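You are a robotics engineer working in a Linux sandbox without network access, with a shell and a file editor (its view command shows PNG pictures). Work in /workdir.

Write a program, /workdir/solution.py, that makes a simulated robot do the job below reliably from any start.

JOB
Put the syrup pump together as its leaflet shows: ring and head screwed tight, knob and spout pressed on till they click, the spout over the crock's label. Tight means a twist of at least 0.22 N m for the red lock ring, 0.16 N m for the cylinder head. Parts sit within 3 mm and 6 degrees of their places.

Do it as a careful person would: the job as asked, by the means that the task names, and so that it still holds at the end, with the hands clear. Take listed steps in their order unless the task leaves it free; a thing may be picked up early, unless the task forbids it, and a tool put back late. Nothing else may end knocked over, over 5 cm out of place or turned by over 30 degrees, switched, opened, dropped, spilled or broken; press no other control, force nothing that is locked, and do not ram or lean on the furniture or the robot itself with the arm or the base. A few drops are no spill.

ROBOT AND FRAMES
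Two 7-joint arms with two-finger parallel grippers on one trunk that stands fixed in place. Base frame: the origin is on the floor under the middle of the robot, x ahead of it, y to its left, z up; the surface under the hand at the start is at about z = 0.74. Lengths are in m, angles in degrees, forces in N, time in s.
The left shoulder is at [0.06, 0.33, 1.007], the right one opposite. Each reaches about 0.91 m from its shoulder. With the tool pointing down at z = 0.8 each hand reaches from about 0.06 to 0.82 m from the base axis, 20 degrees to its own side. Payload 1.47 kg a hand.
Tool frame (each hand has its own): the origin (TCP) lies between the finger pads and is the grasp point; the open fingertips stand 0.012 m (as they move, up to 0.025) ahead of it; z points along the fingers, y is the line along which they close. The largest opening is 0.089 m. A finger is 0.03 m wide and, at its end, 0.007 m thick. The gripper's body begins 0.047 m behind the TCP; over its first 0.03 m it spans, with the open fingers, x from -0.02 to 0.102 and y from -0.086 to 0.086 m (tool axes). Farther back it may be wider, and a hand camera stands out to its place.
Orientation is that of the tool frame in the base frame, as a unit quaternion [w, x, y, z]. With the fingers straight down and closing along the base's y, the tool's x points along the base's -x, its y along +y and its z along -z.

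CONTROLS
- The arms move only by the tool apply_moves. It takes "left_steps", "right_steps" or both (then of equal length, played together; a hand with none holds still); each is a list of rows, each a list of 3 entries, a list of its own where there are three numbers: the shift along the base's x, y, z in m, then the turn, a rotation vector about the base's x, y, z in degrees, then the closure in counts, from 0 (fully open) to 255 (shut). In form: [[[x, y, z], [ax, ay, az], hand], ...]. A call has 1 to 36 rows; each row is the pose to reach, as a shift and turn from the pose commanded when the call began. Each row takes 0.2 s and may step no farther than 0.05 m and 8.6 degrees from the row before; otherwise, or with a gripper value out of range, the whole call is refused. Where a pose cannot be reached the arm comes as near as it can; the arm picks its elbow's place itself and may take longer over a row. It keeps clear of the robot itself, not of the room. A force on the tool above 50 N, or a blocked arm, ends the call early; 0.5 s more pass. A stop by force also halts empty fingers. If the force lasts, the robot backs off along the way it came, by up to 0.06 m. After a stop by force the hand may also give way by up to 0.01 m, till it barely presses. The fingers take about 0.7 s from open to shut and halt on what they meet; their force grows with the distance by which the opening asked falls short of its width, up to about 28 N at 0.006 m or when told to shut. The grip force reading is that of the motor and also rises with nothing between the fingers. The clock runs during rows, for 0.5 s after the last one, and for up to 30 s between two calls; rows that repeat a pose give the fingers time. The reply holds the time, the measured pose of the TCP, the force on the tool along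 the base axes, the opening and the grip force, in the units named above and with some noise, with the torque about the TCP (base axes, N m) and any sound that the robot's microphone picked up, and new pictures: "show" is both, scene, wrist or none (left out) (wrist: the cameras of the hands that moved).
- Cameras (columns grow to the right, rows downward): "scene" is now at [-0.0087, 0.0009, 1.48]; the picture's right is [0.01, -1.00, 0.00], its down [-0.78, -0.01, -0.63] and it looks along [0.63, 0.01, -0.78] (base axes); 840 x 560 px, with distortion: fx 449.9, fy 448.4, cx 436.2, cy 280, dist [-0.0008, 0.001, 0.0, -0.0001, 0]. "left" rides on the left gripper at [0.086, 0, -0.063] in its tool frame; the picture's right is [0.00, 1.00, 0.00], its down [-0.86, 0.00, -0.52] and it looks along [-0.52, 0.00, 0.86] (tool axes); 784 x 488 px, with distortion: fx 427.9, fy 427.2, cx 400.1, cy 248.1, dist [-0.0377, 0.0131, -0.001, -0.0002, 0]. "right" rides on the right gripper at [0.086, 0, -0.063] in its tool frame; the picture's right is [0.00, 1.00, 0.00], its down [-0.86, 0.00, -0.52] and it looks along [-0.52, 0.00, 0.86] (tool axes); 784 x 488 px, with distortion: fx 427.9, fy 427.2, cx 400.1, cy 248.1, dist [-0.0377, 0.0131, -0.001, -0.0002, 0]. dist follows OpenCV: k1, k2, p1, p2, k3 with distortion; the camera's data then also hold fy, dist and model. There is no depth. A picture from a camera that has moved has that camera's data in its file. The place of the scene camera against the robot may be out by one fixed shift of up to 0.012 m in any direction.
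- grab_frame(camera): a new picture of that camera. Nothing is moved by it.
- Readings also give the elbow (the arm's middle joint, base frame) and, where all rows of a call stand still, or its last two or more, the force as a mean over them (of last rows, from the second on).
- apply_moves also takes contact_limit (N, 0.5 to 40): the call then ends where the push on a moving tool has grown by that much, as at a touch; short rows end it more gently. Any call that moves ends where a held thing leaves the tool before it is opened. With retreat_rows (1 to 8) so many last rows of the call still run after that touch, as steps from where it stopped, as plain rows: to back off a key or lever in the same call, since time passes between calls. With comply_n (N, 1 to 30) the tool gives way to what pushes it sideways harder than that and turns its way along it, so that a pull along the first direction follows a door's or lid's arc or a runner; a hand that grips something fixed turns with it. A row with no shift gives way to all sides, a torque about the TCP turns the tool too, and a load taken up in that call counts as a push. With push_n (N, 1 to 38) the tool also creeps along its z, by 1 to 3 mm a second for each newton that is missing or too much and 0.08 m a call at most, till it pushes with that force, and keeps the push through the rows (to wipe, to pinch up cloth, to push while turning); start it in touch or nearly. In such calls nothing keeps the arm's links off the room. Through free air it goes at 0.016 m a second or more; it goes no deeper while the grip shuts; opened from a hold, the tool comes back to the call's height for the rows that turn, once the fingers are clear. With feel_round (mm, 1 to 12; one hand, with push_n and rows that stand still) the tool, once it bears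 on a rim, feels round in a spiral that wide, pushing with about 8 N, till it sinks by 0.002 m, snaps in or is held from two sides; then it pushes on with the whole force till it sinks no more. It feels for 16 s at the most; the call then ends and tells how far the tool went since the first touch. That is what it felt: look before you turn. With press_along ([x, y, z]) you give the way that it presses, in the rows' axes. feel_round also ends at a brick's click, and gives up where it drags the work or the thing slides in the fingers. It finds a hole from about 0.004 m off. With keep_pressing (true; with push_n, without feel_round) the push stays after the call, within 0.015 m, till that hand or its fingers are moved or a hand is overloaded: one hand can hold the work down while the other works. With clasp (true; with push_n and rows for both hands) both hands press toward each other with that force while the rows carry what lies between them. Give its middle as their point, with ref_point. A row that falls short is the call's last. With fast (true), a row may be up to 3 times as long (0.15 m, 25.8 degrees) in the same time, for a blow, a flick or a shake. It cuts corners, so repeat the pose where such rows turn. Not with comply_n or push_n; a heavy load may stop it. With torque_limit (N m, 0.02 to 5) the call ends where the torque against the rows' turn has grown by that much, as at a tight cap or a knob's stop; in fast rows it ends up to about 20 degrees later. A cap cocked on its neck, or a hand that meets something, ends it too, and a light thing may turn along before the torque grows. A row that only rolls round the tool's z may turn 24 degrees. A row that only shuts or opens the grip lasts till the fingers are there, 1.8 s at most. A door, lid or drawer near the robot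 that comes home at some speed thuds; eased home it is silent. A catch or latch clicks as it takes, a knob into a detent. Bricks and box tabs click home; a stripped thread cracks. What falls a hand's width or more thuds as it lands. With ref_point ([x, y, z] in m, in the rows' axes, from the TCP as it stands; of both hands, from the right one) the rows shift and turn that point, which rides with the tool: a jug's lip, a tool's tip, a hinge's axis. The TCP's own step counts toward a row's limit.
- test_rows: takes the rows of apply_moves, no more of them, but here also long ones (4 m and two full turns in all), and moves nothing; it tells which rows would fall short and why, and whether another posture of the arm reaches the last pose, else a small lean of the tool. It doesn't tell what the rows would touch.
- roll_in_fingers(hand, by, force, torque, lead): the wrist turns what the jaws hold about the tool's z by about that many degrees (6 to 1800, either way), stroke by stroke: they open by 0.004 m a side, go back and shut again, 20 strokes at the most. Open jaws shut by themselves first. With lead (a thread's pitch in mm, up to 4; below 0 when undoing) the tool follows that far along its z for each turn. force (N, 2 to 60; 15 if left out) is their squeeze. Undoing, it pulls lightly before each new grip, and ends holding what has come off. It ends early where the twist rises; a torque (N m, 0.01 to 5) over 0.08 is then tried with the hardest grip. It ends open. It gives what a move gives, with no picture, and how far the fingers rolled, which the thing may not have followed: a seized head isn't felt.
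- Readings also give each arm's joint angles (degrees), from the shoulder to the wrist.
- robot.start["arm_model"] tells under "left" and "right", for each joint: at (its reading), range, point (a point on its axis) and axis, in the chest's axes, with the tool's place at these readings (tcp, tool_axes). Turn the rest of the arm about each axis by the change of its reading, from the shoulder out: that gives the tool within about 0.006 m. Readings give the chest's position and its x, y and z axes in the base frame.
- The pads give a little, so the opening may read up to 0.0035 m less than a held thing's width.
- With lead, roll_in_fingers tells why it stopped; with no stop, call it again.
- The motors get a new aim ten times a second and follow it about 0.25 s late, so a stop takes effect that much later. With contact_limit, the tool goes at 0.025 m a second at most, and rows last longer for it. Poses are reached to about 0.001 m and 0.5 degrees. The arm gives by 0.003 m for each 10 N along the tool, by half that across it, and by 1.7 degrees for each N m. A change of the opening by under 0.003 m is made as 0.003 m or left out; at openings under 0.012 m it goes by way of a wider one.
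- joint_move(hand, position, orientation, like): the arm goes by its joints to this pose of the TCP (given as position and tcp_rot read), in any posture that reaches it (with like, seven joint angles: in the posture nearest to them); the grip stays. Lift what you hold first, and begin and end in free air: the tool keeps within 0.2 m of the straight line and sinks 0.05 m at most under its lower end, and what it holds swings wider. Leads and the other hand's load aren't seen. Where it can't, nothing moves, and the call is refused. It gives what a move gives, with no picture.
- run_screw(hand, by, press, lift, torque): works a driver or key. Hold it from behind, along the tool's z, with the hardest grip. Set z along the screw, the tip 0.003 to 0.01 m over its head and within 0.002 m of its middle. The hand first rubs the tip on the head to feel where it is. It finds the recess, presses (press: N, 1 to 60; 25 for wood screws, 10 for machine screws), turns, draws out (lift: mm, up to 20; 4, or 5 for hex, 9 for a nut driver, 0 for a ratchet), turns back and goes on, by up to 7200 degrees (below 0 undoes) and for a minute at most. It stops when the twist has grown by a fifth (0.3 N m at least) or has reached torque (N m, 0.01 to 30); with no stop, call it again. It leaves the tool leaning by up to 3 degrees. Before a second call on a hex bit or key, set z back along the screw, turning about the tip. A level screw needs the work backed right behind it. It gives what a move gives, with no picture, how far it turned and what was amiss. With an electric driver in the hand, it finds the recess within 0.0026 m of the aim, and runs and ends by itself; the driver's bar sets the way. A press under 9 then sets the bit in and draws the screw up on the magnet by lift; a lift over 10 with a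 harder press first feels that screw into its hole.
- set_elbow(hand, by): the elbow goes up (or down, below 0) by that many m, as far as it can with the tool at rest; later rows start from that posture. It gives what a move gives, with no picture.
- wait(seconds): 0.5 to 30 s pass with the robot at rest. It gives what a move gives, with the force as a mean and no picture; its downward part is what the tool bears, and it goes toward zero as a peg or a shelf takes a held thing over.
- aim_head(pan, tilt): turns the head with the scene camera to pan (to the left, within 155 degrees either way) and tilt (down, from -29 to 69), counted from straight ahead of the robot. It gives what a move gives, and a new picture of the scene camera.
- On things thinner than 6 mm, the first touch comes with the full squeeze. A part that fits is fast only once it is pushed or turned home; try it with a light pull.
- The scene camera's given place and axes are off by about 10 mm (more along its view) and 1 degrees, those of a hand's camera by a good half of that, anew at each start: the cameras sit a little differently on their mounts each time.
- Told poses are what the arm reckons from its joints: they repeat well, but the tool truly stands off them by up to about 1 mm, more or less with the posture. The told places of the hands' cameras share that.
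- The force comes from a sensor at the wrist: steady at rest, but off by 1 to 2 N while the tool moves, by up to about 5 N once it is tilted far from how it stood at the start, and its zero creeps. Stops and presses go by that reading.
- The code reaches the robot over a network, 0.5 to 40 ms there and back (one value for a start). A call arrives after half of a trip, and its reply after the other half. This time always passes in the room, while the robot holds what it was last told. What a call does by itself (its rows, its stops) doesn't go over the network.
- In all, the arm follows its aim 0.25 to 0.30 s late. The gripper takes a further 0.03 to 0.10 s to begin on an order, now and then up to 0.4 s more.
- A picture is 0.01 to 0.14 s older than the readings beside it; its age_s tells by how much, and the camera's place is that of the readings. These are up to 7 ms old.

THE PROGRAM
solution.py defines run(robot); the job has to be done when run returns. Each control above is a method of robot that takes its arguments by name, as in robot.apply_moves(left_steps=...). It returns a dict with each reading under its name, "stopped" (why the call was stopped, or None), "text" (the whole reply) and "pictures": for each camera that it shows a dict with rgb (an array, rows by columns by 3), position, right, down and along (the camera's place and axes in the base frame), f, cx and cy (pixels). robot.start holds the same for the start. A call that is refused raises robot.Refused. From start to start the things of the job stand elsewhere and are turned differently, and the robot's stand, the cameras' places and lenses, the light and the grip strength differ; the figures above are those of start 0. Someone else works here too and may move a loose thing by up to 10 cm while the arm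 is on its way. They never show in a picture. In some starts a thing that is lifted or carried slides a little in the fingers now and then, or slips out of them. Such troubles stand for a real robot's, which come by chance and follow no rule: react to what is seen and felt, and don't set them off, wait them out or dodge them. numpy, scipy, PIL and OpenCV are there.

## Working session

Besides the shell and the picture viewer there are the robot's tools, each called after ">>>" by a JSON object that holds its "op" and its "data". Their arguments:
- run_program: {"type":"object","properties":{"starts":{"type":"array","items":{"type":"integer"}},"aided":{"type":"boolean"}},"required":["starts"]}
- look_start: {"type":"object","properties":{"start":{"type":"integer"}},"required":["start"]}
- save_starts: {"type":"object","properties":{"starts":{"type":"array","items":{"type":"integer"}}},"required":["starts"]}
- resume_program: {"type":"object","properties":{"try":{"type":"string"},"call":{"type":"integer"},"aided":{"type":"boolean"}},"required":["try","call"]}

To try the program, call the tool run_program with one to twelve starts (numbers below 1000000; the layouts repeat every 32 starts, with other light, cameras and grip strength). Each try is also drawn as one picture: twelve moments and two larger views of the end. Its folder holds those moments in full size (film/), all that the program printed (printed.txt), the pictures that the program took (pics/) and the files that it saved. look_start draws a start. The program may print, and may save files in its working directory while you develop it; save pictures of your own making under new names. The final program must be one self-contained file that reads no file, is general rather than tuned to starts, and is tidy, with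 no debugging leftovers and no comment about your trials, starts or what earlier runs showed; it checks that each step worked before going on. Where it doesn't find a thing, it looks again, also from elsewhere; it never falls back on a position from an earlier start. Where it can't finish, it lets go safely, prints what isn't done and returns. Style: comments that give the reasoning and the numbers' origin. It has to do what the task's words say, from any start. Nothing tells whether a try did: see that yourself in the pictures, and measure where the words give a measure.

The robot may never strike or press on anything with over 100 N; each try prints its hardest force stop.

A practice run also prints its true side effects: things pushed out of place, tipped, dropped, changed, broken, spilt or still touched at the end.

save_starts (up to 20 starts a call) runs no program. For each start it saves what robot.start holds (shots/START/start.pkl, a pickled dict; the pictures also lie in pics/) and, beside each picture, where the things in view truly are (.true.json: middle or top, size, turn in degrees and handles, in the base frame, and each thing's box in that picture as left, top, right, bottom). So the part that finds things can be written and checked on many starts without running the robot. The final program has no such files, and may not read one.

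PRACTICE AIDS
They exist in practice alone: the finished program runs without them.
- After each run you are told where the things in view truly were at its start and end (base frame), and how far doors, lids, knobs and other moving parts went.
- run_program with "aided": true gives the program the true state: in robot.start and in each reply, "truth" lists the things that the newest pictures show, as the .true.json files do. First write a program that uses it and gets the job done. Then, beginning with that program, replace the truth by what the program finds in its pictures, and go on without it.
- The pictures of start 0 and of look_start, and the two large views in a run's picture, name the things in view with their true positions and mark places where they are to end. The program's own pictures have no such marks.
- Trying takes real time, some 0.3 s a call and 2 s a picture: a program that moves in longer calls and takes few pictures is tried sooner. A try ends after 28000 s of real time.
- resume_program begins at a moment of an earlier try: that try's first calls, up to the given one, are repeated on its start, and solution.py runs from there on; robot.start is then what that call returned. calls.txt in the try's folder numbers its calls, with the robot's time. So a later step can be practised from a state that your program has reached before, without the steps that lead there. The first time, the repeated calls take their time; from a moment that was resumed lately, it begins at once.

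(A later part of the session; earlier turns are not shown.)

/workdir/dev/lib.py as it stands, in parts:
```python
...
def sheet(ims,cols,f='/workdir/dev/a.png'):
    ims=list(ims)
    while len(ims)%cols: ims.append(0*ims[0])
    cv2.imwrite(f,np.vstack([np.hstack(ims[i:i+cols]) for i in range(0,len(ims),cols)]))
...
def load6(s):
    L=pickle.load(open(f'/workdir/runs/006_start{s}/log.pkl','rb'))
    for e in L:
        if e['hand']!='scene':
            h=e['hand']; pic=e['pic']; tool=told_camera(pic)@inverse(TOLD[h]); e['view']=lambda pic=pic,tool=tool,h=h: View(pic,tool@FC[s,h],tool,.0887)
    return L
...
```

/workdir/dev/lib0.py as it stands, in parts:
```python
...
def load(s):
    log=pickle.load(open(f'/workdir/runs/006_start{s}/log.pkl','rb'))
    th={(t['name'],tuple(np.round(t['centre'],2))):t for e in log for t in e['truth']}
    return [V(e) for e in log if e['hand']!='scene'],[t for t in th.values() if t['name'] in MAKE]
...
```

View /workdir/start0/pics/000_scene.png

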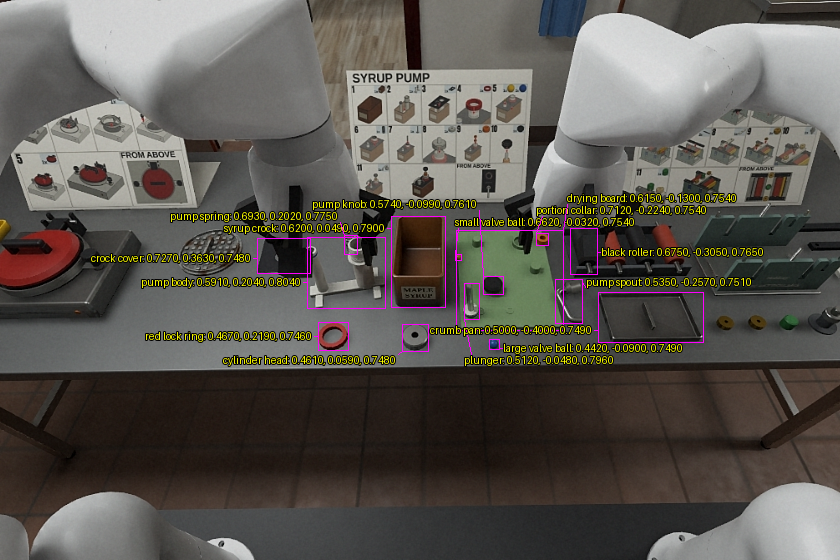

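```bash
cd /workdir && for i in 1 2 3 4 6 7 8 9 10; do echo "#### exp$i"; cat dev/exp$i.py; done; ls runs runs/006_start12 runs/020_start9
```

```text
#### exp1
def run(robot):
    rb=R(robot); st=robot.start; arms={h:Arm(rb,h,st) for h in('left','right')}; L,Rr=arms['left'],arms['right']
    Rr.jm(Rr.park); L.jm(L.park); rb.grab_frame(camera='scene')
    W={}
    for t in rb.truth+st['truth']:
        if t['name'] in SH and not any(norm(truepose(t)[:3,3]-U[:3,3])<.005 for U in W.values()): W[t['name']+('2' if t['name'] in W else '')]=truepose(t)
    log(list(W))
    c=W['syrup crock'][:3,3]
    for a in(Rr,L):
        a.jm(down([c[0]-0.19,c[1]+a.sg*.07,0.97],-20*a.sg)); sh=[]
        for w in(WIDEST,0.054,0.019): a.grip(w); v=a.look(); sh.append((v.pic,v.opening))
        a.cam,q=camera_in_tool(sh); log('cal',a.h,q); a.grip(WIDEST)
        if a is Rr: a.jm(a.park)
    a=L
    C=W['syrup crock']=locate(a,'syrup crock',W['syrup crock'],0,hs=(.16,.1)); hc=wrapped(heading(C)-180)
    B=locate(a,'pump body',W['pump body'],0); hb=wrapped(heading(B)-180)
    held=pick(a,B,[-.04,0,.128],hb,0.06,0.16)
    inhand(a,'pump body',held)
    G=shifted(C,0.004*Z); T=G@inverse(held)
    a.move(shifted(T,0.15*Z)); a.move(shifted(T,0.11*Z)); a.look(); tell(rb,'pump body','syrup crock')
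    a.move(shifted(T,-0.004*Z),0.005,contact_limit=6); a.say('body down')
    if a.tool[2,3]>T[2,3]+0.01:
        a.still(3,push_n=10,feel_round=4); a.say('felt'); a.by([0,0,T[2,3]-.004-a.tool[2,3]],0.005,contact_limit=6); a.say('body down')
    log(T[:3,3]); a.grip(0.06); a.by(0.08*Z); a.grip(WIDEST)
    B=W['pump body']=locate(a,'pump body',G,hc,others=[(CROCK,C)],slack=(.1,.1,1,2,2,2)); tell(rb,'pump body','syrup crock')
    a.by(0.1*Z); save('s1',rb,arms,st,W=W)
    for k in range(3):
        a.grip(WIDEST); V=locate(a,'crock cover',W['crock cover'],-90,hs=(.2,.14)); hv=wrapped(heading(V)-180)
        held=pick(a,V,[.012,0,.028],hv-90,0.03,0.2); a.say('up')
        if a.g('width')>0.003: break
    inhand(a,'crock cover',held)
    G=shifted(B,0.095*Z); T=G@inverse(held)
    a.move(shifted(T,0.08*Z)); a.move(shifted(T,0.045*Z)); a.look(); tell(rb,'crock cover','pump body')
    a.move(shifted(T,-0.004*Z),0.003,contact_limit=6); a.say('cover down'); log(T[:3,3]); a.look(); tell(rb,'crock cover','pump body')
    a.grip(0.03); a.by(0.1*Z); a.grip(WIDEST); save('s2',rb,arms,st,W=W)
    B=W['pump body']=locate(a,'pump body',B,0,others=[(CROCK,C),(COVER,G)],slack=(.1,.1,1,2,2,2),focus=[-.04,0,.1286]); tell(rb,'pump body','syrup crock','crock cover')
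    a.by(0.1*Z)
    P=locate(a,'red lock ring',W['red lock ring'],0,hs=(.14,.07))
    held=pick(a,P,[0,0,.024],0,0.075,0.2); inhand(a,'red lock ring',held)
    top=carry(B,[-.04,0,.1286]); T=down(top+0.024*Z)
    a.move(shifted(T,0.05*Z)); a.move(shifted(T,0.01*Z)); a.move(shifted(T,0.008*Z)); a.look(); tell(rb,'red lock ring')
    a.still(); save('s3',rb,arms,st,W=W)
    a.move(shifted(T,-0.04*Z),0.002,contact_limit=4); a.say('ring down'); log(T[:3,3]); a.look(); tell(rb,'red lock ring','pump body','syrup crock')
    a.still(); save('s4',rb,arms,st,W=W)
    for i in range(4):
        r=rb.roll_in_fingers(hand='left',by=720,force=25,torque=0.3,lead=3); a.say('roll'); log(r['text'][:600]); a.look(); tell(rb,'red lock ring','pump body','syrup crock','crock cover')
#### exp2
def align(a,T,tip,n=4,tol=0.00025):
    a.move(T)
    for i in range(n):
        e=carry(T,tip)-carry(a.tool,tip); log('   align',e*1e3,turn_vector(T[:3,:3]@a.tool[:3,:3].T))
        if norm(e[:2])<tol: break
        a.rows([(e,[0,0,0])]*2)
def begin(robot):
    rb=R(robot); st=robot.start; arms={h:Arm(rb,h,st) for h in('left','right')}; L,Rr=arms['left'],arms['right']
    Rr.jm(Rr.park); L.jm(L.park); rb.grab_frame(camera='scene')
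    W={}
    for t in rb.truth+st['truth']:
        if t['name'] in SH and not any(norm(truepose(t)[:3,3]-U[:3,3])<.005 for U in W.values()): W[t['name']+('2' if t['name'] in W else '')]=truepose(t)
    c=W['syrup crock'][:3,3]
    for a in(Rr,L):
        a.jm(down([c[0]-0.05,c[1]+a.sg*.07,0.99],-60*a.sg)); sh=[]
        for w in(WIDEST,0.054,0.019): a.grip(w); v=a.look(); sh.append((v.pic,v.opening))
        a.cam,q=camera_in_tool(sh); log('cal',a.h,q); a.grip(WIDEST)
        if a is Rr: a.jm(a.park)
    return rb,st,arms,W
def run(robot):
    rb,st,arms,W=begin(robot); a=arms['left']
    a.jm(down([0.6,0.07,1.0],20)); p0=a.g('position'); cmd=np.zeros(3)
    for d in [[0,0,0]]+[[.3,0,0]]*5+[[-.3,0,0]]*5+[[0,.3,0]]*4+[[0,-.3,0]]*4+[[0,0,-10]]*2+[[0,0,0],[0,0,10],[0,0,10],[0,0,0],[10,0,0],[-10,0,0],[0,10,0],[0,-10,0],[0,0,-5]]:
        a.rows([(np.array(d)*1e-3,[0,0,0])]); cmd+=d; log(d,'err',((a.g('position')-p0)*1e3-cmd).round(1),turn_vector(a.tool[:3,:3]@(turn(Z,20)@DOWN).T).round(2))
    C=W['syrup crock']=locate(a,'syrup crock',W['syrup crock'],0,hs=(.16,.1)); hc=wrapped(heading(C)-180)
    B=locate(a,'pump body',W['pump body'],0); hb=wrapped(heading(B)-180)
    held=pick(a,B,[-.04,0,.122],hb,0.06,0.16)
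    held=inhand(a,'pump body',held)
    G=shifted(C,0.004*Z); H=inverse(held); tip=held[:3,3]
    tilt=lambda x,z,ang: C@pose(turn(Y,-ang),[x-.078,0,z])@pose(place=[.078,0,0])@H
    a.move(tilt(.008,.14,6)); align(a,tilt(.008,.108,6),tip); a.move(tilt(.008,.094,6),0.003,contact_limit=4); a.say('end in')
    a.move(tilt(-.003,.094,6),0.003); a.say('wall'); a.look(); tell(rb,'pump body','syrup crock')
    a.move(tilt(-.003,.094,0),0.003,contact_limit=4); a.say('level'); a.look(); tell(rb,'pump body','syrup crock')
    a.move(tilt(-.001,0,0),0.005,contact_limit=6); a.say('body down'); log((G@H)[:3,3])
    a.grip(0.06); a.by(0.08*Z); a.grip(WIDEST)
    B=W['pump body']=locate(a,'pump body',G,hc,others=[(CROCK,C)],slack=(.1,.1,1,2,2,2)); tell(rb,'pump body','syrup crock')
    a.by(0.1*Z); save('s1',rb,arms,st,W=W)
#### exp3
def run(robot):
    rb,arms,d=restore(robot,'/workdir/runs/009_start9/s1.pkl'); W=d['W']; st=d['start']; a=arms['left']; B=W['pump body']; C=W['syrup crock']
    for k in range(3):
        a.grip(WIDEST); V=locate(a,'crock cover',W['crock cover'],-90,hs=(.2,.14)); hv=wrapped(heading(V)-180)
        held=pick(a,V,[.012,0,.028],hv-90,0.03,0.2); a.say('up')
        if a.g('width')>0.003: break
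    held=inhand(a,'crock cover',held)
    G=shifted(B,0.094*Z); T=G@inverse(held)
    a.move(shifted(T,0.08*Z)); align(a,shifted(T,0.039*Z),held[:3,3]); a.look(); tell(rb,'crock cover','pump body')
    a.move(shifted(T,-0.004*Z),0.002,contact_limit=4); a.say('cover down'); log(T[:3,3]); a.look(); tell(rb,'crock cover','pump body')
    if a.tool[2,3]>T[2,3]+0.01: return
    a.grip(0.03); a.by(0.1*Z); a.grip(WIDEST); save('s2',rb,arms,st,W=W)
    P=locate(a,'red lock ring',W['red lock ring'],-30,hs=(.14,.07))
    a.by(0.2*Z)
    B=W['pump body']=locate(a,'pump body',B,-30,others=[(CROCK,C),(COVER,G)],slack=(.1,.1,1,2,2,2),focus=[-.04,0,.1286]); tell(rb,'pump body','syrup crock','crock cover')
    a.by(0.1*Z); a.move(down(P[:3,3]+.2*Z,-30))
    held=pick(a,P,[0,0,.024],-30,0.075,0.2); held=inhand(a,'red lock ring',held)
    top=carry(B,[-.04,0,.1286]); T=down(top,-30); T=shifted(T,top-carry(T,held[:3,3]))
    a.move(shifted(T,0.05*Z)); align(a,shifted(T,0.004*Z),held[:3,3]); a.look(); tell(rb,'red lock ring')
    a.still(); save('s3',rb,arms,st,W=W)
    a.move(shifted(T,-0.04*Z),0.002,contact_limit=4); a.say('ring down'); log(T[:3,3]); a.look(); tell(rb,'red lock ring','pump body','syrup crock')
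    a.still(); save('s4',rb,arms,st,W=W)
    for i in range(4):
        r=rb.roll_in_fingers(hand='left',by=360,force=25,torque=0.3,lead=3); a.say('roll'); log(extra(r)); a.look(); tell(rb,'red lock ring','pump body','syrup crock','crock cover')
        if r['stopped']: break
#### exp4
def run(robot):
    rb,arms,d=restore(robot,'/workdir/runs/010_start9/s2.pkl'); W=d['W']; st=d['start']; a=arms['left']; B=W['pump body']; C=W['syrup crock']
    G=shifted(B,0.094*Z)
    P=locate(a,'red lock ring',W['red lock ring'],-70,hs=(.14,.07))
    a.by(0.2*Z)
    B=W['pump body']=locate(a,'pump body',B,-70,others=[(CROCK,C),(COVER,G)],slack=(.1,.1,1,2,2,2),focus=[-.04,0,.1286]); tell(rb,'pump body','syrup crock','crock cover')
    a.by(0.1*Z); a.move(down(P[:3,3]+.2*Z,-70))
    held=pick(a,P,[0,0,.024],-70,0.075,0.2); held=inhand(a,'red lock ring',held)
    top=carry(B,[-.04,0,.1286]); T=down(top,-70); T=shifted(T,top-carry(T,held[:3,3]))
    a.move(shifted(T,0.05*Z)); align(a,shifted(T,0.004*Z),held[:3,3]); a.look(); tell(rb,'red lock ring')
    a.still(); save('s3',rb,arms,st,W=W)
    a.move(shifted(T,-0.04*Z),0.002,contact_limit=4); a.say('ring down'); log(T[:3,3]); a.look(); tell(rb,'red lock ring','pump body','syrup crock')
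    a.still(); save('s4',rb,arms,st,W=W)
    for i in range(4):
        r=rb.roll_in_fingers(hand='left',by=360,force=25,torque=0.3,lead=3); a.say('roll'); log(extra(r)); a.look(); tell(rb,'red lock ring','pump body','syrup crock','crock cover')
        if r['stopped']: break
#### exp6
def run(robot):
    rb,arms,d=restore(robot,'/workdir/runs/013_start9/s5.pkl'); W=d['W']; st=d['start']; a=arms['right']; a.grip(WIDEST)
    B=pump(a,W,-100); cyl=carry(B,CYL)
    T=fetch(a,W,'large valve ball',-140,.0275,.035,CYL,gap=.001,hh=.1); a.grip(.035); a.say('let go'); log(extra(rb.last)); high(a); a.jm(view(cyl,.2,-140,0)); a.look(); tell(rb,'large valve ball')
    a.jm(a.park); a=arms['left']; save('s5',rb,arms,st,W=W)
    T=fetch(a,W,'pump spring',-130,.075,.05,CYL,hh=.1); a.move(shifted(T,-.047*Z),.003,contact_limit=3); a.say('spring in'); a.grip(.05); log(extra(rb.last)); high(a); a.jm(view(cyl,.2,160,0)); a.look(); tell(rb,'pump spring')
    a.jm(a.park); a=arms['right']; a.grip(WIDEST); save('s6',rb,arms,st,W=W)
    T=fetch(a,W,'plunger',-70,.095,.04,CYL); a.still(); save('s7',rb,arms,st,W=W,T=T); a.move(shifted(T,-.066*Z),.003,contact_limit=3); a.say('plunger in'); log(T[:3,3]); a.look(); tell(rb,'plunger','pump spring')
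    for f in(3,6,10):
        if a.tool[2,3]>T[2,3]-.02: a.still(5,push_n=f); a.say('push %d'%f)
    a.look(); tell(rb,'plunger','pump spring')
    a.still(); save('s8',rb,arms,st,W=W,T=T)
#### exp7
def curve(a,n,step,lim,tag):
    z0=a.tool[2,3]; out=[]
    for i in range(n):
        r=a.rows([([0,0,-step],[0,0,0])]*3); f=a.g('contact_force')[2]; out.append('%.1f:%.1f%s'%((z0-a.tool[2,3])*1e3,f,' '+str(r['heard']) if 'heard' in r else ''))
        if abs(f)>lim: break
    log(tag,'from',z0,' '.join(out))
def run(robot):
    rb,arms,d=restore(robot,'/workdir/runs/016_start9/s8.pkl'); W=d['W']; st=d['start']; a=arms['right']
    curve(a,28,.002,24,'plunger'); a.look(); tell(rb,'plunger','pump spring')
    a.grip(.04); a.look(); tell(rb,'plunger','pump spring'); a.by(.06*Z); high(a); a.jm(a.park); a=arms['left']; a.grip(WIDEST)
    B=pump(a,W,-130,.1); P=true(rb,'plunger'); tell(rb,'plunger'); top=P[2,3]+.095-.746; W['top']=top
    a.still(); save('s9',rb,arms,st,W=W)
    T=fetch(a,W,'cylinder head',-130,.025,.07,[-.04,0,top]); a.still(); save('s10',rb,arms,st,W=W,T=T)
    a.move(shifted(T,-.08*Z),.003,contact_limit=4); a.say('head on'); log(T[:3,3]); a.look(); tell(rb,'plunger','cylinder head')
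    a.still(); save('s11',rb,arms,st,W=W,T=T)
    if a.tool[2,3]>T[2,3]-.03: return
    for i in range(6):
        r=rb.roll_in_fingers(hand='left',by=360,force=25,torque=0.2,lead=2); a.say('roll'); a.look(); tell(rb,'cylinder head','pump body')
        if r['stopped']: break
    a.c=70; a.still(); save('s12',rb,arms,st,W=W,T=T)
#### exp8
def curve(a,n,step,lim,tag):
    z0=a.tool[2,3]; out=[]
    for i in range(n):
        r=a.rows([([0,0,-step],[0,0,0])]*3); f=a.g('contact_force')[2]; out.append('%.1f:%.1f%s'%((z0-a.tool[2,3])*1e3,f,' '+str(r['heard']) if 'heard' in r else ''))
        if abs(f)>lim or 'heard' in r: break
    log(tag,'from',z0,' '.join(out))
def run(robot):
    rb,arms,d=restore(robot,'/workdir/runs/017_start9/s12.pkl'); W=d['W']; st=d['start']; a=arms['left']; top=W['top']
    a.by(.07*Z); high(a); a.grip(WIDEST); a.jm(a.park); a=arms['right']
    T2=Shape(Turned([(0,97),(27.6,97),(27.6,109),(19,109),(19,117),(24.7,117),(24.7,132),(23,134),(5.9,134),(5.9,186.4),(4.6,189),(0,189)],(-40,0)),Turned([(7.9,96),(11,96),(11,127.3),(10,128.6),(7.9,128.6)],(50,0)))
    for key in('portion collar','portion collar2'):
        T=fetch(a,W,'portion collar',-100,.027,.045,[-.04,0,top],key=key,target=T2)
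        a.move(shifted(T,-.06*Z),.003,contact_limit=4); a.say('collar on'); log(T[:3,3]); a.grip(.045); a.by(.07*Z); a.look(); tell(rb,'plunger','portion collar'); high(a)
    save('s13',rb,arms,st,W=W)
    T=fetch(a,W,'pump knob',-100,.027,.06,[-.04,0,top],target=T2); a.still(); save('s14',rb,arms,st,W=W,T=T)
    a.move(shifted(T,-.03*Z),.002,contact_limit=3); a.say('knob on'); log(T[:3,3]); a.look(); tell(rb,'pump knob')
    curve(a,20,.0012,30,'knob'); a.look(); tell(rb,'pump knob','plunger')
    a.grip(.06); a.by(.04*Z); a.look(); tell(rb,'pump knob','plunger'); high(a); save('s15',rb,arms,st,W=W)
    a.grip(WIDEST); P=measure(a,'pump spout',W['pump spout'],-130,slack=(2,2,2,3,3,3),hh=.07); hp=heading(P); B=W['pump body']; log('spout lean',lean(P),P)
    G=P@down([0,0,.027],0); a.grip(.05); a.move(shifted(G,.06*Z)); a.move(G,.01); a.look(); a.grip(0); a.say('shut spout'); held=inverse(a.tool)@P; held[1,3]=0; a.look()
    a.by(.03*Z,.005); a.by(.15*Z); T=B@pose(place=[.05,0,.1286])@inverse(held); a.move(shifted(T,.05*Z)); a.move(shifted(T,.012*Z)); v=a.look()
    B2,m=fit(T2,B,[v],(.05,.05,1,2,2,2),3,[(SPOUT,v.tool@held),(KNOB,B@pose(place=[-.04,0,.175]))]); log('hover',(B2-B)[:3,3]*1e3,m); align(a,shifted(T,.004*Z),held[:3,3]); a.look(); tell(rb,'pump spout','pump body')
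    a.still(); save('s16',rb,arms,st,W=W,T=T)
    a.move(shifted(T,-.03*Z),.002,contact_limit=3); a.say('spout on'); log(T[:3,3]); a.look(); tell(rb,'pump spout')
    curve(a,20,.0012,30,'spout'); a.look(); tell(rb,'pump spout'); a.grip(.05); a.by(.06*Z); a.look(); tell(rb)
#### exp9
def curve(a,n,step,lim,tag):
    z0=a.tool[2,3]; out=[]
    for i in range(n):
        r=a.rows([([0,0,-step],[0,0,0])]*3); f=a.g('contact_force')[2]; out.append('%.1f:%.1f%s'%((z0-a.tool[2,3])*1e3,f,' '+str(r['heard']) if 'heard' in r else ''))
        if abs(f)>lim or 'heard' in r: break
    log(tag,'from',z0,' '.join(out))
def run(robot):
    rb,arms,d=restore(robot,'/workdir/runs/018_start9/s16.pkl'); W=d['W']; st=d['start']; a=arms['right']; top=W['top']; rb.n=680; a.c=111
    B=shifted(W['pump body'],[.0015,.001,0]); a.by(.02*Z); a.grip(.03)
    T=B@down([.05,0,.112+.028+.028],0); a.move(shifted(T,.03*Z)); a.move(T,.005); a.grip(0); a.say('shut'); a.look(); tell(rb,'pump spout')
    a.by(-.01*Z,.002,contact_limit=4); curve(a,30,.0015,38,'spout'); a.look(); tell(rb,'pump spout'); curve(a,10,.003,38,'spout more'); a.look(); tell(rb,'pump spout')
    a.by(.012*Z,.004); a.say('relaxed')
    for i in range(3): a.rows([([0,0,0],[0,0,3])]*3); a.say('twist')
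    a.look(); tell(rb,'pump spout','pump body')
    a.grip(.03); a.by(.1*Z); a.look(); tell(rb,'pump spout'); a.grip(0)
    T=B@down([-.04,0,.206+.025],0); a.move(shifted(T,.02*Z)); a.move(shifted(T,-.005*Z),.003,contact_limit=4); a.say('touch'); log(T[:3,3])
    curve(a,30,.0015,40,'knob'); a.look(); tell(rb,'pump knob','plunger'); curve(a,10,.003,38,'knob more'); a.by(.03*Z); a.look(); tell(rb)
    a.grip(WIDEST); high(a)
    for yaw,p in((90,60),(60,45),(120,45)):
        try: a.jm(view(carry(B,[.03,0,.14]),.24,yaw,p)); keep('end',[a.look()],B=B)
        except AssertionError: pass
#### exp10
def run(robot):
    rb,arms,d=restore(robot,'/workdir/runs/018_start9/s15.pkl'); W=d['W']; st=d['start']; a=arms['right']
    B=W['pump body']; a.grip(0)
    T=down(carry(B,[-.04,0,.206+.025]),-100); a.move(shifted(T,.02*Z)); a.move(shifted(T,-.005*Z),.003,contact_limit=3); a.say('touch'); log(T[:3,3])
    for f in (20,26,32,38):
        r=a.still(8,push_n=f); a.say('push %d'%f); log(extra(r))
        if 'heard' in r: break
    r=a.still(3); a.say('after'); a.by(.03*Z); a.look(); tell(rb,'pump knob','plunger','portion collar','cylinder head')
    a.grip(.06); G=down(carry(B,[-.04,0,.206-.004]),-100); a.move(G,.01); a.grip(0); a.say('shut'); z=a.tool[2,3]
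    r=a.by(.03*Z,.002,contact_limit=4); a.say('pull4'); log(extra(r)); a.look(); tell(rb,'pump knob','plunger')
    r=a.by(.03*Z,.002,contact_limit=12); a.say('pull12'); log(extra(r)); a.look(); tell(rb,'pump knob','plunger','pump body')
    a.move(G,.002,contact_limit=12); a.say('down'); a.look(); tell(rb,'pump knob','plunger','pump body')
    a.grip(.06); a.by(.06*Z); a.look(); tell(rb)
runs:
002_start1
004_start0
005_start0
005_start4
006_start12
006_start13
006_start14
006_start18
006_start20
006_start27
006_start29
006_start30
007_start9
008_start19
008_start9
009_start9
010_start9
011_start9
012_start9
013_start9
014_start9
015_start9
016_start9
017_start9
018_start9
019_start9
020_start9

runs/006_start12:
calls.txt
film
film.png
log.pkl
log.txt
pics
printed.txt
solution.py

runs/020_start9:
calls.txt
film
film.png
log.txt
pics
printed.txt
solution.py
```

```bash
cd /workdir/dev && export OMP_NUM_THREADS=1 OPENBLAS_NUM_THREADS=1 && cat > t.py <<'E'
from lib import *
L=load6(30)
ims=[]
for e in L:
    if e['tag']=='survey':
        v=e['view'](); print(e['hand'],v.eye, v.camera[:3,2], v.camera[:3,0]); ims.append(cv2.resize(v.rgb[:,:,::-1],None,fx=.5,fy=.5,interpolation=cv2.INTER_AREA))
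sheet(ims,4)
names=set(t['name'] for s in TR for t in TR[s]); print(names)
for n in sorted(names):
    c=np.array([t['centre'] for s in TR for t in TR[s] if t['name']==n]); t=[t for s in TR for t in TR[s] if t['name']==n][0]; print(n,len(c),c.min(0),c.max(0),t['size'])
E
python t.py
```

```text
left [0.528 0.178 1.062] [ 0.215  0.364 -0.906] [-0.864  0.503 -0.003]
left [0.49  0.195 1.045] [ 0.505  0.085 -0.859] [-0.168  0.986 -0.002]
left [0.451 0.394 1.062] [ 0.268 -0.326 -0.907] [ 0.772  0.636 -0.001]
left [0.647 0.374 1.044] [-0.004 -0.517 -0.856] [ 1.    -0.004 -0.002]
left [0.546 0.325 1.074] [-0.222 -0.258 -0.94 ] [ 0.763 -0.646 -0.003]
right [0.524 0.05  1.067] [ 0.204 -0.364 -0.909] [ 0.867  0.499 -0.005]
right [0.481 0.028 1.049] [ 0.497 -0.093 -0.863] [ 0.175  0.984 -0.005]
right [ 0.444 -0.18   1.066] [ 0.271  0.314 -0.91 ] [-0.765  0.644 -0.006]
right [ 0.646 -0.163  1.049] [ 0.003  0.506 -0.863] [-1.     0.001 -0.003]
right [ 0.55  -0.113  1.08 ] [-0.209  0.255 -0.944] [-0.769 -0.639 -0.002]
{'pump body', 'red lock ring', 'crock cover', 'syrup crock', 'crumb pan', 'pump spring', 'plunger', 'portion collar', 'red roller', 'cylinder head', 'pump spout', 'black roller', 'pump knob', 'small valve ball', 'large valve ball', 'drying board'}
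black roller 27 [ 0.475 -0.406  0.765] [ 0.775 -0.205  0.765] [0.036, 0.036, 0.15]
crock cover 32 [0.46  0.225 0.748] [0.727 0.461 0.748] [0.104, 0.174, 0.016]
crumb pan 23 [ 0.4   -0.5    0.749] [ 0.6   -0.3    0.749] [0.17, 0.11, 0.018]
cylinder head 32 [0.291 0.026 0.748] [0.566 0.451 0.748] [0.05, 0.05, 0.017]
drying board 29 [ 0.388 -0.23   0.754] [ 0.715 -0.03   0.754] [0.2, 0.27, 0.028]
large valve ball 32 [ 0.273 -0.247  0.749] [0.796 0.274 0.757] [0.019, 0.019, 0.019]
plunger 32 [ 0.323 -0.32   0.75 ] [0.785 0.138 0.797] [0.029, 0.029, 0.095]
portion collar 63 [ 0.248 -0.295  0.746] [0.892 0.319 0.754] [0.026, 0.026, 0.012]
pump body 32 [0.43  0.087 0.804] [0.725 0.306 0.804] [0.086, 0.156, 0.129]
pump knob 32 [ 0.363 -0.369  0.753] [0.897 0.283 0.763] [0.04, 0.04, 0.027]
pump spout 32 [ 0.366 -0.342  0.751] [0.736 0.087 0.775] [0.03, 0.094, 0.056]
pump spring 32 [ 0.303 -0.368  0.754] [0.791 0.202 0.783] [0.028, 0.028, 0.07]
red lock ring 32 [ 0.285 -0.096  0.746] [0.739 0.482 0.746] [0.056, 0.056, 0.012]
red roller 6 [ 0.475 -0.467  0.765] [ 0.675 -0.267  0.765] [0.036, 0.036, 0.15]
small valve ball 31 [ 0.335 -0.28   0.746] [0.87  0.293 0.754] [0.013, 0.013, 0.013]
syrup crock 32 [ 0.424 -0.048  0.79 ] [0.727 0.16  0.79 ] [0.1, 0.17, 0.1]
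```

View /workdir/dev/a.png

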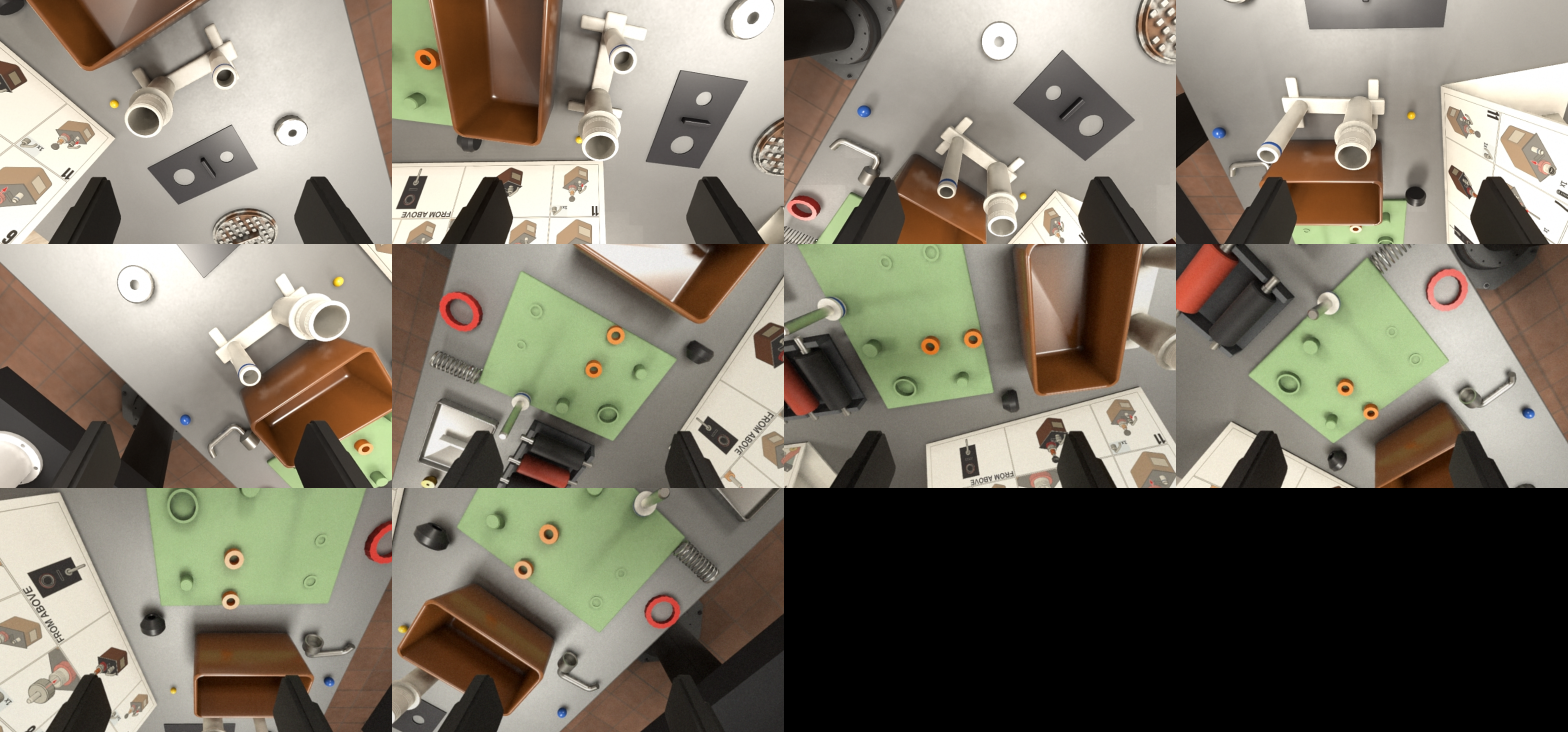

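```bash
cd /workdir && grep -hE "down|on t|in t|touch|twist|relaxed|shut|hover|align|fit" runs/0{10,15,16,17,18,19}_start9/log.txt | cut -c1-170 | head -90; grep -h "true pump spout" runs/019_start9/log.txt; python - <<'E'
import pickle,numpy as np
st=pickle.load(open('/workdir/shots/0/start.pkl','rb'))
m=st['arm_model']['left']
for k in m: print(k,m[k])
E
ls runs/020_start9/pics | head -5; head -3 runs/020_start9/calls.txt
```

```text
   fit crock cover [0.6593 0.3508 0.7399] 177.4 m 0.77 vs true [-0.7358 -1.2284 -0.1449]
121 shut t 136.7 [0.6475 0.3517 0.7682] hd 87.3 ln 0.4 F [-0.5  0.   3. ] T [-0.15  0.04  0.01] w 0.0082 28.4 | {}
   align [ 0.0344 -0.0341  0.428 ] [-0.1465  0.2203 -0.0754]
   STOP 135 apply_moves stopped in row 22 (left hand): the force on the tool changed by as much as was asked; the commanded pose now lies on the row's line, as far along 
135 cover down t 156.1 [0.5586 0.0692 0.8683] hd 96.3 ln 0.2 F [ 0.1 -0.2  0.5] T [ 0.02 -0.06 -0.02] w 0.0082 27.7 | {}
   fit pump body [0.5714 0.085  0.7466] 168.1 m 0.18 vs true [0.4 0.  0.6]
   fit pump body [0.5724 0.0835 0.7479] 168.6 m 0.38 vs true [ 1.4 -1.5  1.9]
   fit large valve ball [ 0.6827 -0.1014  0.7472] 121.0 m 0.58 vs true [ 0.7 -2.4  1.2]
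286 shut large valve ball t 416.8 [ 0.6824 -0.1012  0.7744] hd 39.8 ln 0.1 F [ 0.7 -0.3  0.7] T [ 0.03  0.06 -0.01] w 0.0187 28.0 | {}
   hover [ 0.5 -0.1 -0.7] 0.4097302942432517
   align [-0.1928  0.3222 -1.0433] [-0.1469  0.0685 -0.1327]
   fit pump spring [0.7087 0.0975 0.7376] 93.0 m 0.42 vs true [-1.3 -1.5 -2.4]
323 shut pump spring t 454.9 [0.7085 0.0986 0.8125] hd 49.8 ln 0.4 F [-0.3  0.3  0.3] T [-0.03 -0.06 -0.01] w 0.0275 27.8 | {}
   hover [-2.4  0.8 -0.3] 0.4744061509984183
   align [ 0.3352 -0.331   0.3806] [-0.007  -0.2562 -0.3107]
337 spring in t 470.4 [0.6101 0.0761 0.9039] hd 49.8 ln 0.3 F [-0.4  0.   0.2] T [-0.01 -0.05 -0.01] w 0.0275 28.1 | {}
   fit plunger [ 0.6099 -0.1203  0.7482] 163.0 m 0.52 vs true [-0.1 -1.3  0.2]
362 shut plunger t 500.2 [ 0.6102 -0.1201  0.8432] hd 110.0 ln 0.1 F [ 0.6 -0.6  0.8] T [ 0.1   0.03 -0.01] w 0.0119 28.0 | {}
   hover [ 2.6 -0.3  1.1] 0.44591056203166
   align [-0.5956  0.3266  0.0871] [-0.0939  0.0657  0.0497]
   STOP 377 apply_moves stopped in row 6 (right hand): the force on the tool changed by as much as was asked; the commanded pose now lies on the row's line, as far along 
377 plunger in t 513.5 [0.6124 0.0753 0.9652] hd 110.0 ln 0.1 F [ 0.1 -0.3 -2.9] T [0.01 0.05 0.01] w 0.0119 28.2 | {}
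   fit pump body [0.572  0.0854 0.7464] 168.7 m 0.40 vs true [-1.  -0.6  0.4]
   fit cylinder head [0.4105 0.1078 0.7397] -85.0 m 0.54 vs true [-0.5 -0.2 -0.3]
451 shut cylinder head t 597.2 [0.4107 0.1077 0.7649] hd 50.1 ln 0.3 F [-0.3 -0.2  0.7] T [ 0.03 -0.05  0.  ] w 0.05 27.7 | {}
   hover [ 0.3 -0.1  0.4] 0.4082389683090872
   align [0.6368 0.5192 0.1101] [-0.0624 -0.4085 -0.0546]
   STOP 466 apply_moves stopped in row 26 (left hand): the force on the tool changed by as much as was asked; the commanded pose now lies on the row's line, as far along 
466 head on t 615.0 [0.6116 0.0775 0.8944] hd 49.5 ln 0.2 F [-0.6  0.2  0.8] T [ 0.   -0.08  0.  ] w 0.0496 27.7 | {}
   STOP 476 roll_in_fingers the twist at the wrist rose to the torque asked for
   fit portion collar [ 0.4313 -0.2139  0.7397] -129.0 m 0.71 vs true [-0.7 -0.9 -0.3]
501 shut portion collar t 737.7 [ 0.4317 -0.2132  0.767 ] hd 79.7 ln 0.2 F [ 0.4 -0.8  1.5] T [0.12 0.06 0.  ] w 0.0258 28.6 | {}
   hover [ 2.1 -0.4  1.3] 0.5602864631291316
   align [ 0.253   1.0047 -0.007 ] [-0.0878 -0.0736  0.3009]
   STOP 515 apply_moves stopped in row 22 (right hand): the force on the tool changed by as much as was asked; the commanded pose now lies on the row's line, as far along
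515 collar on t 754.8 [0.6138 0.0782 0.9079] hd 80.3 ln 0.2 F [ 0.4 -1.1  1.4] T [ 0.15  0.03 -0.01] w 0.0258 27.9 | {}
   fit portion collar [ 0.4418 -0.0068  0.7404] 110.0 m 0.75 vs true [-0.2 -0.8  0.4]
538 shut portion collar t 779.4 [ 0.4419 -0.0067  0.7678] hd 80.0 ln 0.3 F [ 0.4 -1.1  1.1] T [ 0.18  0.05 -0.01] w 0.0258 27.6 | {}
   hover [ 0.5 -0.2  0. ] 0.5404950702097613
   align [-0.3183 -0.1198 -0.7383] [-0.0878 -0.0737 -0.0219]
   STOP 552 apply_moves stopped in row 19 (right hand): the force on the tool changed by as much as was asked; the commanded pose now lies on the row's line, as far along
552 collar on t 795.3 [0.6144 0.0779 0.92  ] hd 80.2 ln 0.2 F [ 0.2 -1.1  1.4] T [0.15 0.03 0.  ] w 0.0258 28.0 | {}
   fit pump knob [ 0.5052 -0.1608  0.7478] -52.0 m 0.56 vs true [ 0.2 -0.8 -0.2]
575 shut pump knob t 820.8 [ 0.5053 -0.1608  0.775 ] hd 80.0 ln 0.2 F [ 0.  -1.4  1.1] T [ 0.21 -0.01 -0.01] w 0.0394 28.0 | {}
   hover [ 0.5 -0.8 -0.1] 0.460721197466576
   align [-1.1393 -0.7195 -0.7616] [ 0.1615 -0.0141 -0.0956]
   STOP 590 apply_moves stopped in row 11 (right hand): the force on the tool changed by as much as was asked; the commanded pose now lies on the row's line, as far along
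590 knob on t 838.2 [0.6146 0.0772 0.9517] hd 80.1 ln 0.3 F [ 0.1 -1.1  1.7] T [ 0.1   0.01 -0.01] w 0.0394 27.9 | {}
   fit pump spout [ 0.6261 -0.1939  0.7482] 178.3 m 0.38 vs true [ 1.7 -1.8  0.5]
637 shut spout t 889.3 [ 0.6233 -0.1929  0.7753] hd -1.6 ln 5.6 F [-0.2 -0.7  1.1] T [ 0.19 -0.02  0.01] w 0.0296 27.7 | {}
hover [-0.0943 -0.3531 -0.0089] 0.010377538708885053
   align [-0.3269  0.0291  0.0042] [-0.0216  0.0094  0.2763]
   STOP 652 apply_moves stopped in row 7 (right hand): the force on the tool changed by as much as was asked; the commanded pose now lies on the row's line, as far along 
652 spout on t 905.1 [0.5255 0.0933 0.8988] hd -10.6 ln 0.0 F [-0.1 -1.3  1.1] T [0.18 0.02 0.  ] w 0.0296 27.8 | {}
685 shut t 941.2 [0.5278 0.0941 0.9159] hd -10.8 ln 0.6 F [ 0.4 -1.   1.1] T [0.27 0.02 0.  ] w 0.0116 27.5 | {}
   STOP 688 apply_moves stopped in row 4 (right hand): the force on the tool changed by as much as was asked; the commanded pose now lies on the row's line, as far along 
712 relaxed t 968.7 [0.5324 0.0955 0.91  ] hd -11.1 ln 1.3 F [-0.2 -4.9 24.8] T [ 0.07  0.23 -0.03] w 0.0116 27.9 | {}
713 twist t 969.9 [0.5325 0.0958 0.9099] hd -8.9 ln 0.9 F [ 0.6 -3.3 24.5] T [-0.12  0.36 -0.33] w 0.0116 28.0 | {}
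714 twist t 971.0 [0.5327 0.0958 0.9098] hd -5.8 ln 0.8 F [ 2.4 -0.9 24.4] T [-0.21  0.49 -0.45] w 0.0119 27.6 | {}
715 twist t 972.2 [0.5329 0.0961 0.9098] hd -3.1 ln 0.7 F [ 3.3 -0.1 24.2] T [-0.33  0.46 -0.45] w 0.0122 28.1 | {}
724 touch t 982.0 [0.6148 0.0771 0.9733] hd -10.2 ln 0.1 F [ 0.1 -1.1  1. ] T [0.15 0.02 0.  ] w 0.0 22.4 | {}
   true pump spout [0.491, 0.101, 0.884] yaw -100.0 tilt 6 [0.852, 0.917] {}
   true pump spout [0.494, 0.102, 0.885] yaw -100.0 tilt 1 [0.856, 0.913] {}
   true pump spout [0.494, 0.104, 0.885] yaw -101.0 tilt 0 [0.857, 0.913] {}
   true pump spout [0.494, 0.103, 0.885] yaw -101.0 tilt 0 [0.857, 0.913] {}
   true pump spout [0.494, 0.102, 0.885] yaw -100.0 tilt 0 [0.857, 0.913] {}
   true pump spout [0.494, 0.103, 0.885] yaw -100.0 tilt 0 [0.857, 0.913] {}
at [63.05, -25.85, -24.08, 118.25, -10.25, 85.74, -138.01]
range [[-175.0, 175.0], [-116.0, 118.0], [-175.0, 175.0], [-3.0, 181.0], [-175.0, 175.0], [-95.0, 178.0], [-175.0, 175.0]]
point [[0.06, 0.33, 0.0], [0.06, 0.33, 0.0], [0.0021, 0.4439, 0.2637], [0.0407, 0.4151, 0.2846], [0.3083, 0.1934, 0.3348], [0.3083, 0.1934, 0.3348], [0.3648, 0.1426, 0.2378]]
axis [[0.0, 0.0, -1.0], [0.8914, 0.4532, 0.0], [0.1976, -0.3887, -0.8999], [0.6475, 0.741, -0.1779], [-0.7419, 0.6663, 0.0753], [0.6682, 0.744, -0.0005], [0.0011, -0.0003, 1.0]]
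slides [False, False, False, False, False, False, False]
tcp [0.3646, 0.1427, 0.088]
tool_axes [[-1.0, -0.001, 0.0011], [-0.001, 1.0, 0.0003], [-0.0011, 0.0003, -1.0]]
695_right.json
695_right.png
701_right.json
701_right.png
704_right.json
1 5.2 s joint_move
2 10.6 s joint_move
3 10.6 s grab_frame
```

```bash
cd /workdir && grep -h "STOP" runs/0{10,17}_start9/log.txt | head -2; grep -h -A1 "push 2" runs/020_start9/log.txt | cut -c1-400; grep -h -A1 "pull4" runs/020_start9/log.txt | cut -c1-900; cat runs/020_start9/pics/695_right.json; cat runs/020_start9/printed.txt | head -20
```

```text
   STOP 135 apply_moves stopped in row 22 (left hand): the force on the tool changed by as much as was asked; the commanded pose now lies on the row's line, as far along as the tool got
   STOP 466 apply_moves stopped in row 26 (left hand): the force on the tool changed by as much as was asked; the commanded pose now lies on the row's line, as far along as the tool got
624 push 20 t 876.3 [0.6142 0.0754 0.9764] hd 80.1 ln 0.8 F [-2.5 -4.  20.3] T [0.   0.12 0.  ] w 0.0 22.2 | {}

625 push 26 t 878.5 [0.6138 0.0751 0.9756] hd 80.0 ln 1.1 F [-4.  -4.9 25.3] T [-0.06  0.18  0.01] w 0.0 22.1 | {'heard': 'snap'}
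heard: snap
633 pull4 t 889.5 [0.6166 0.0778 0.9694] hd 79.6 ln 0.2 F [ 0.  -1.   0.4] T [ 0.15  0.   -0.01] w 0.0394 27.2 | {}
stopped in row 13 (right hand): the force on the tool changed by as much as was asked; the commanded pose now lies on the row's line, as far along as the tool got
{"position": [0.6274, 0.1612, 1.0486], "right": [0.985, -0.1729, -0.0002], "down": [-0.148, -0.8433, 0.5166], "along": [-0.0895, -0.5088, -0.8563], "f": 427.9, "cx": 400.1, "cy": 248.1, "fy": 427.2, "dist": [-0.0377, 0.0131, -0.001, -0.0002, 0], "model": "radial", "age_s": 0.107}
```

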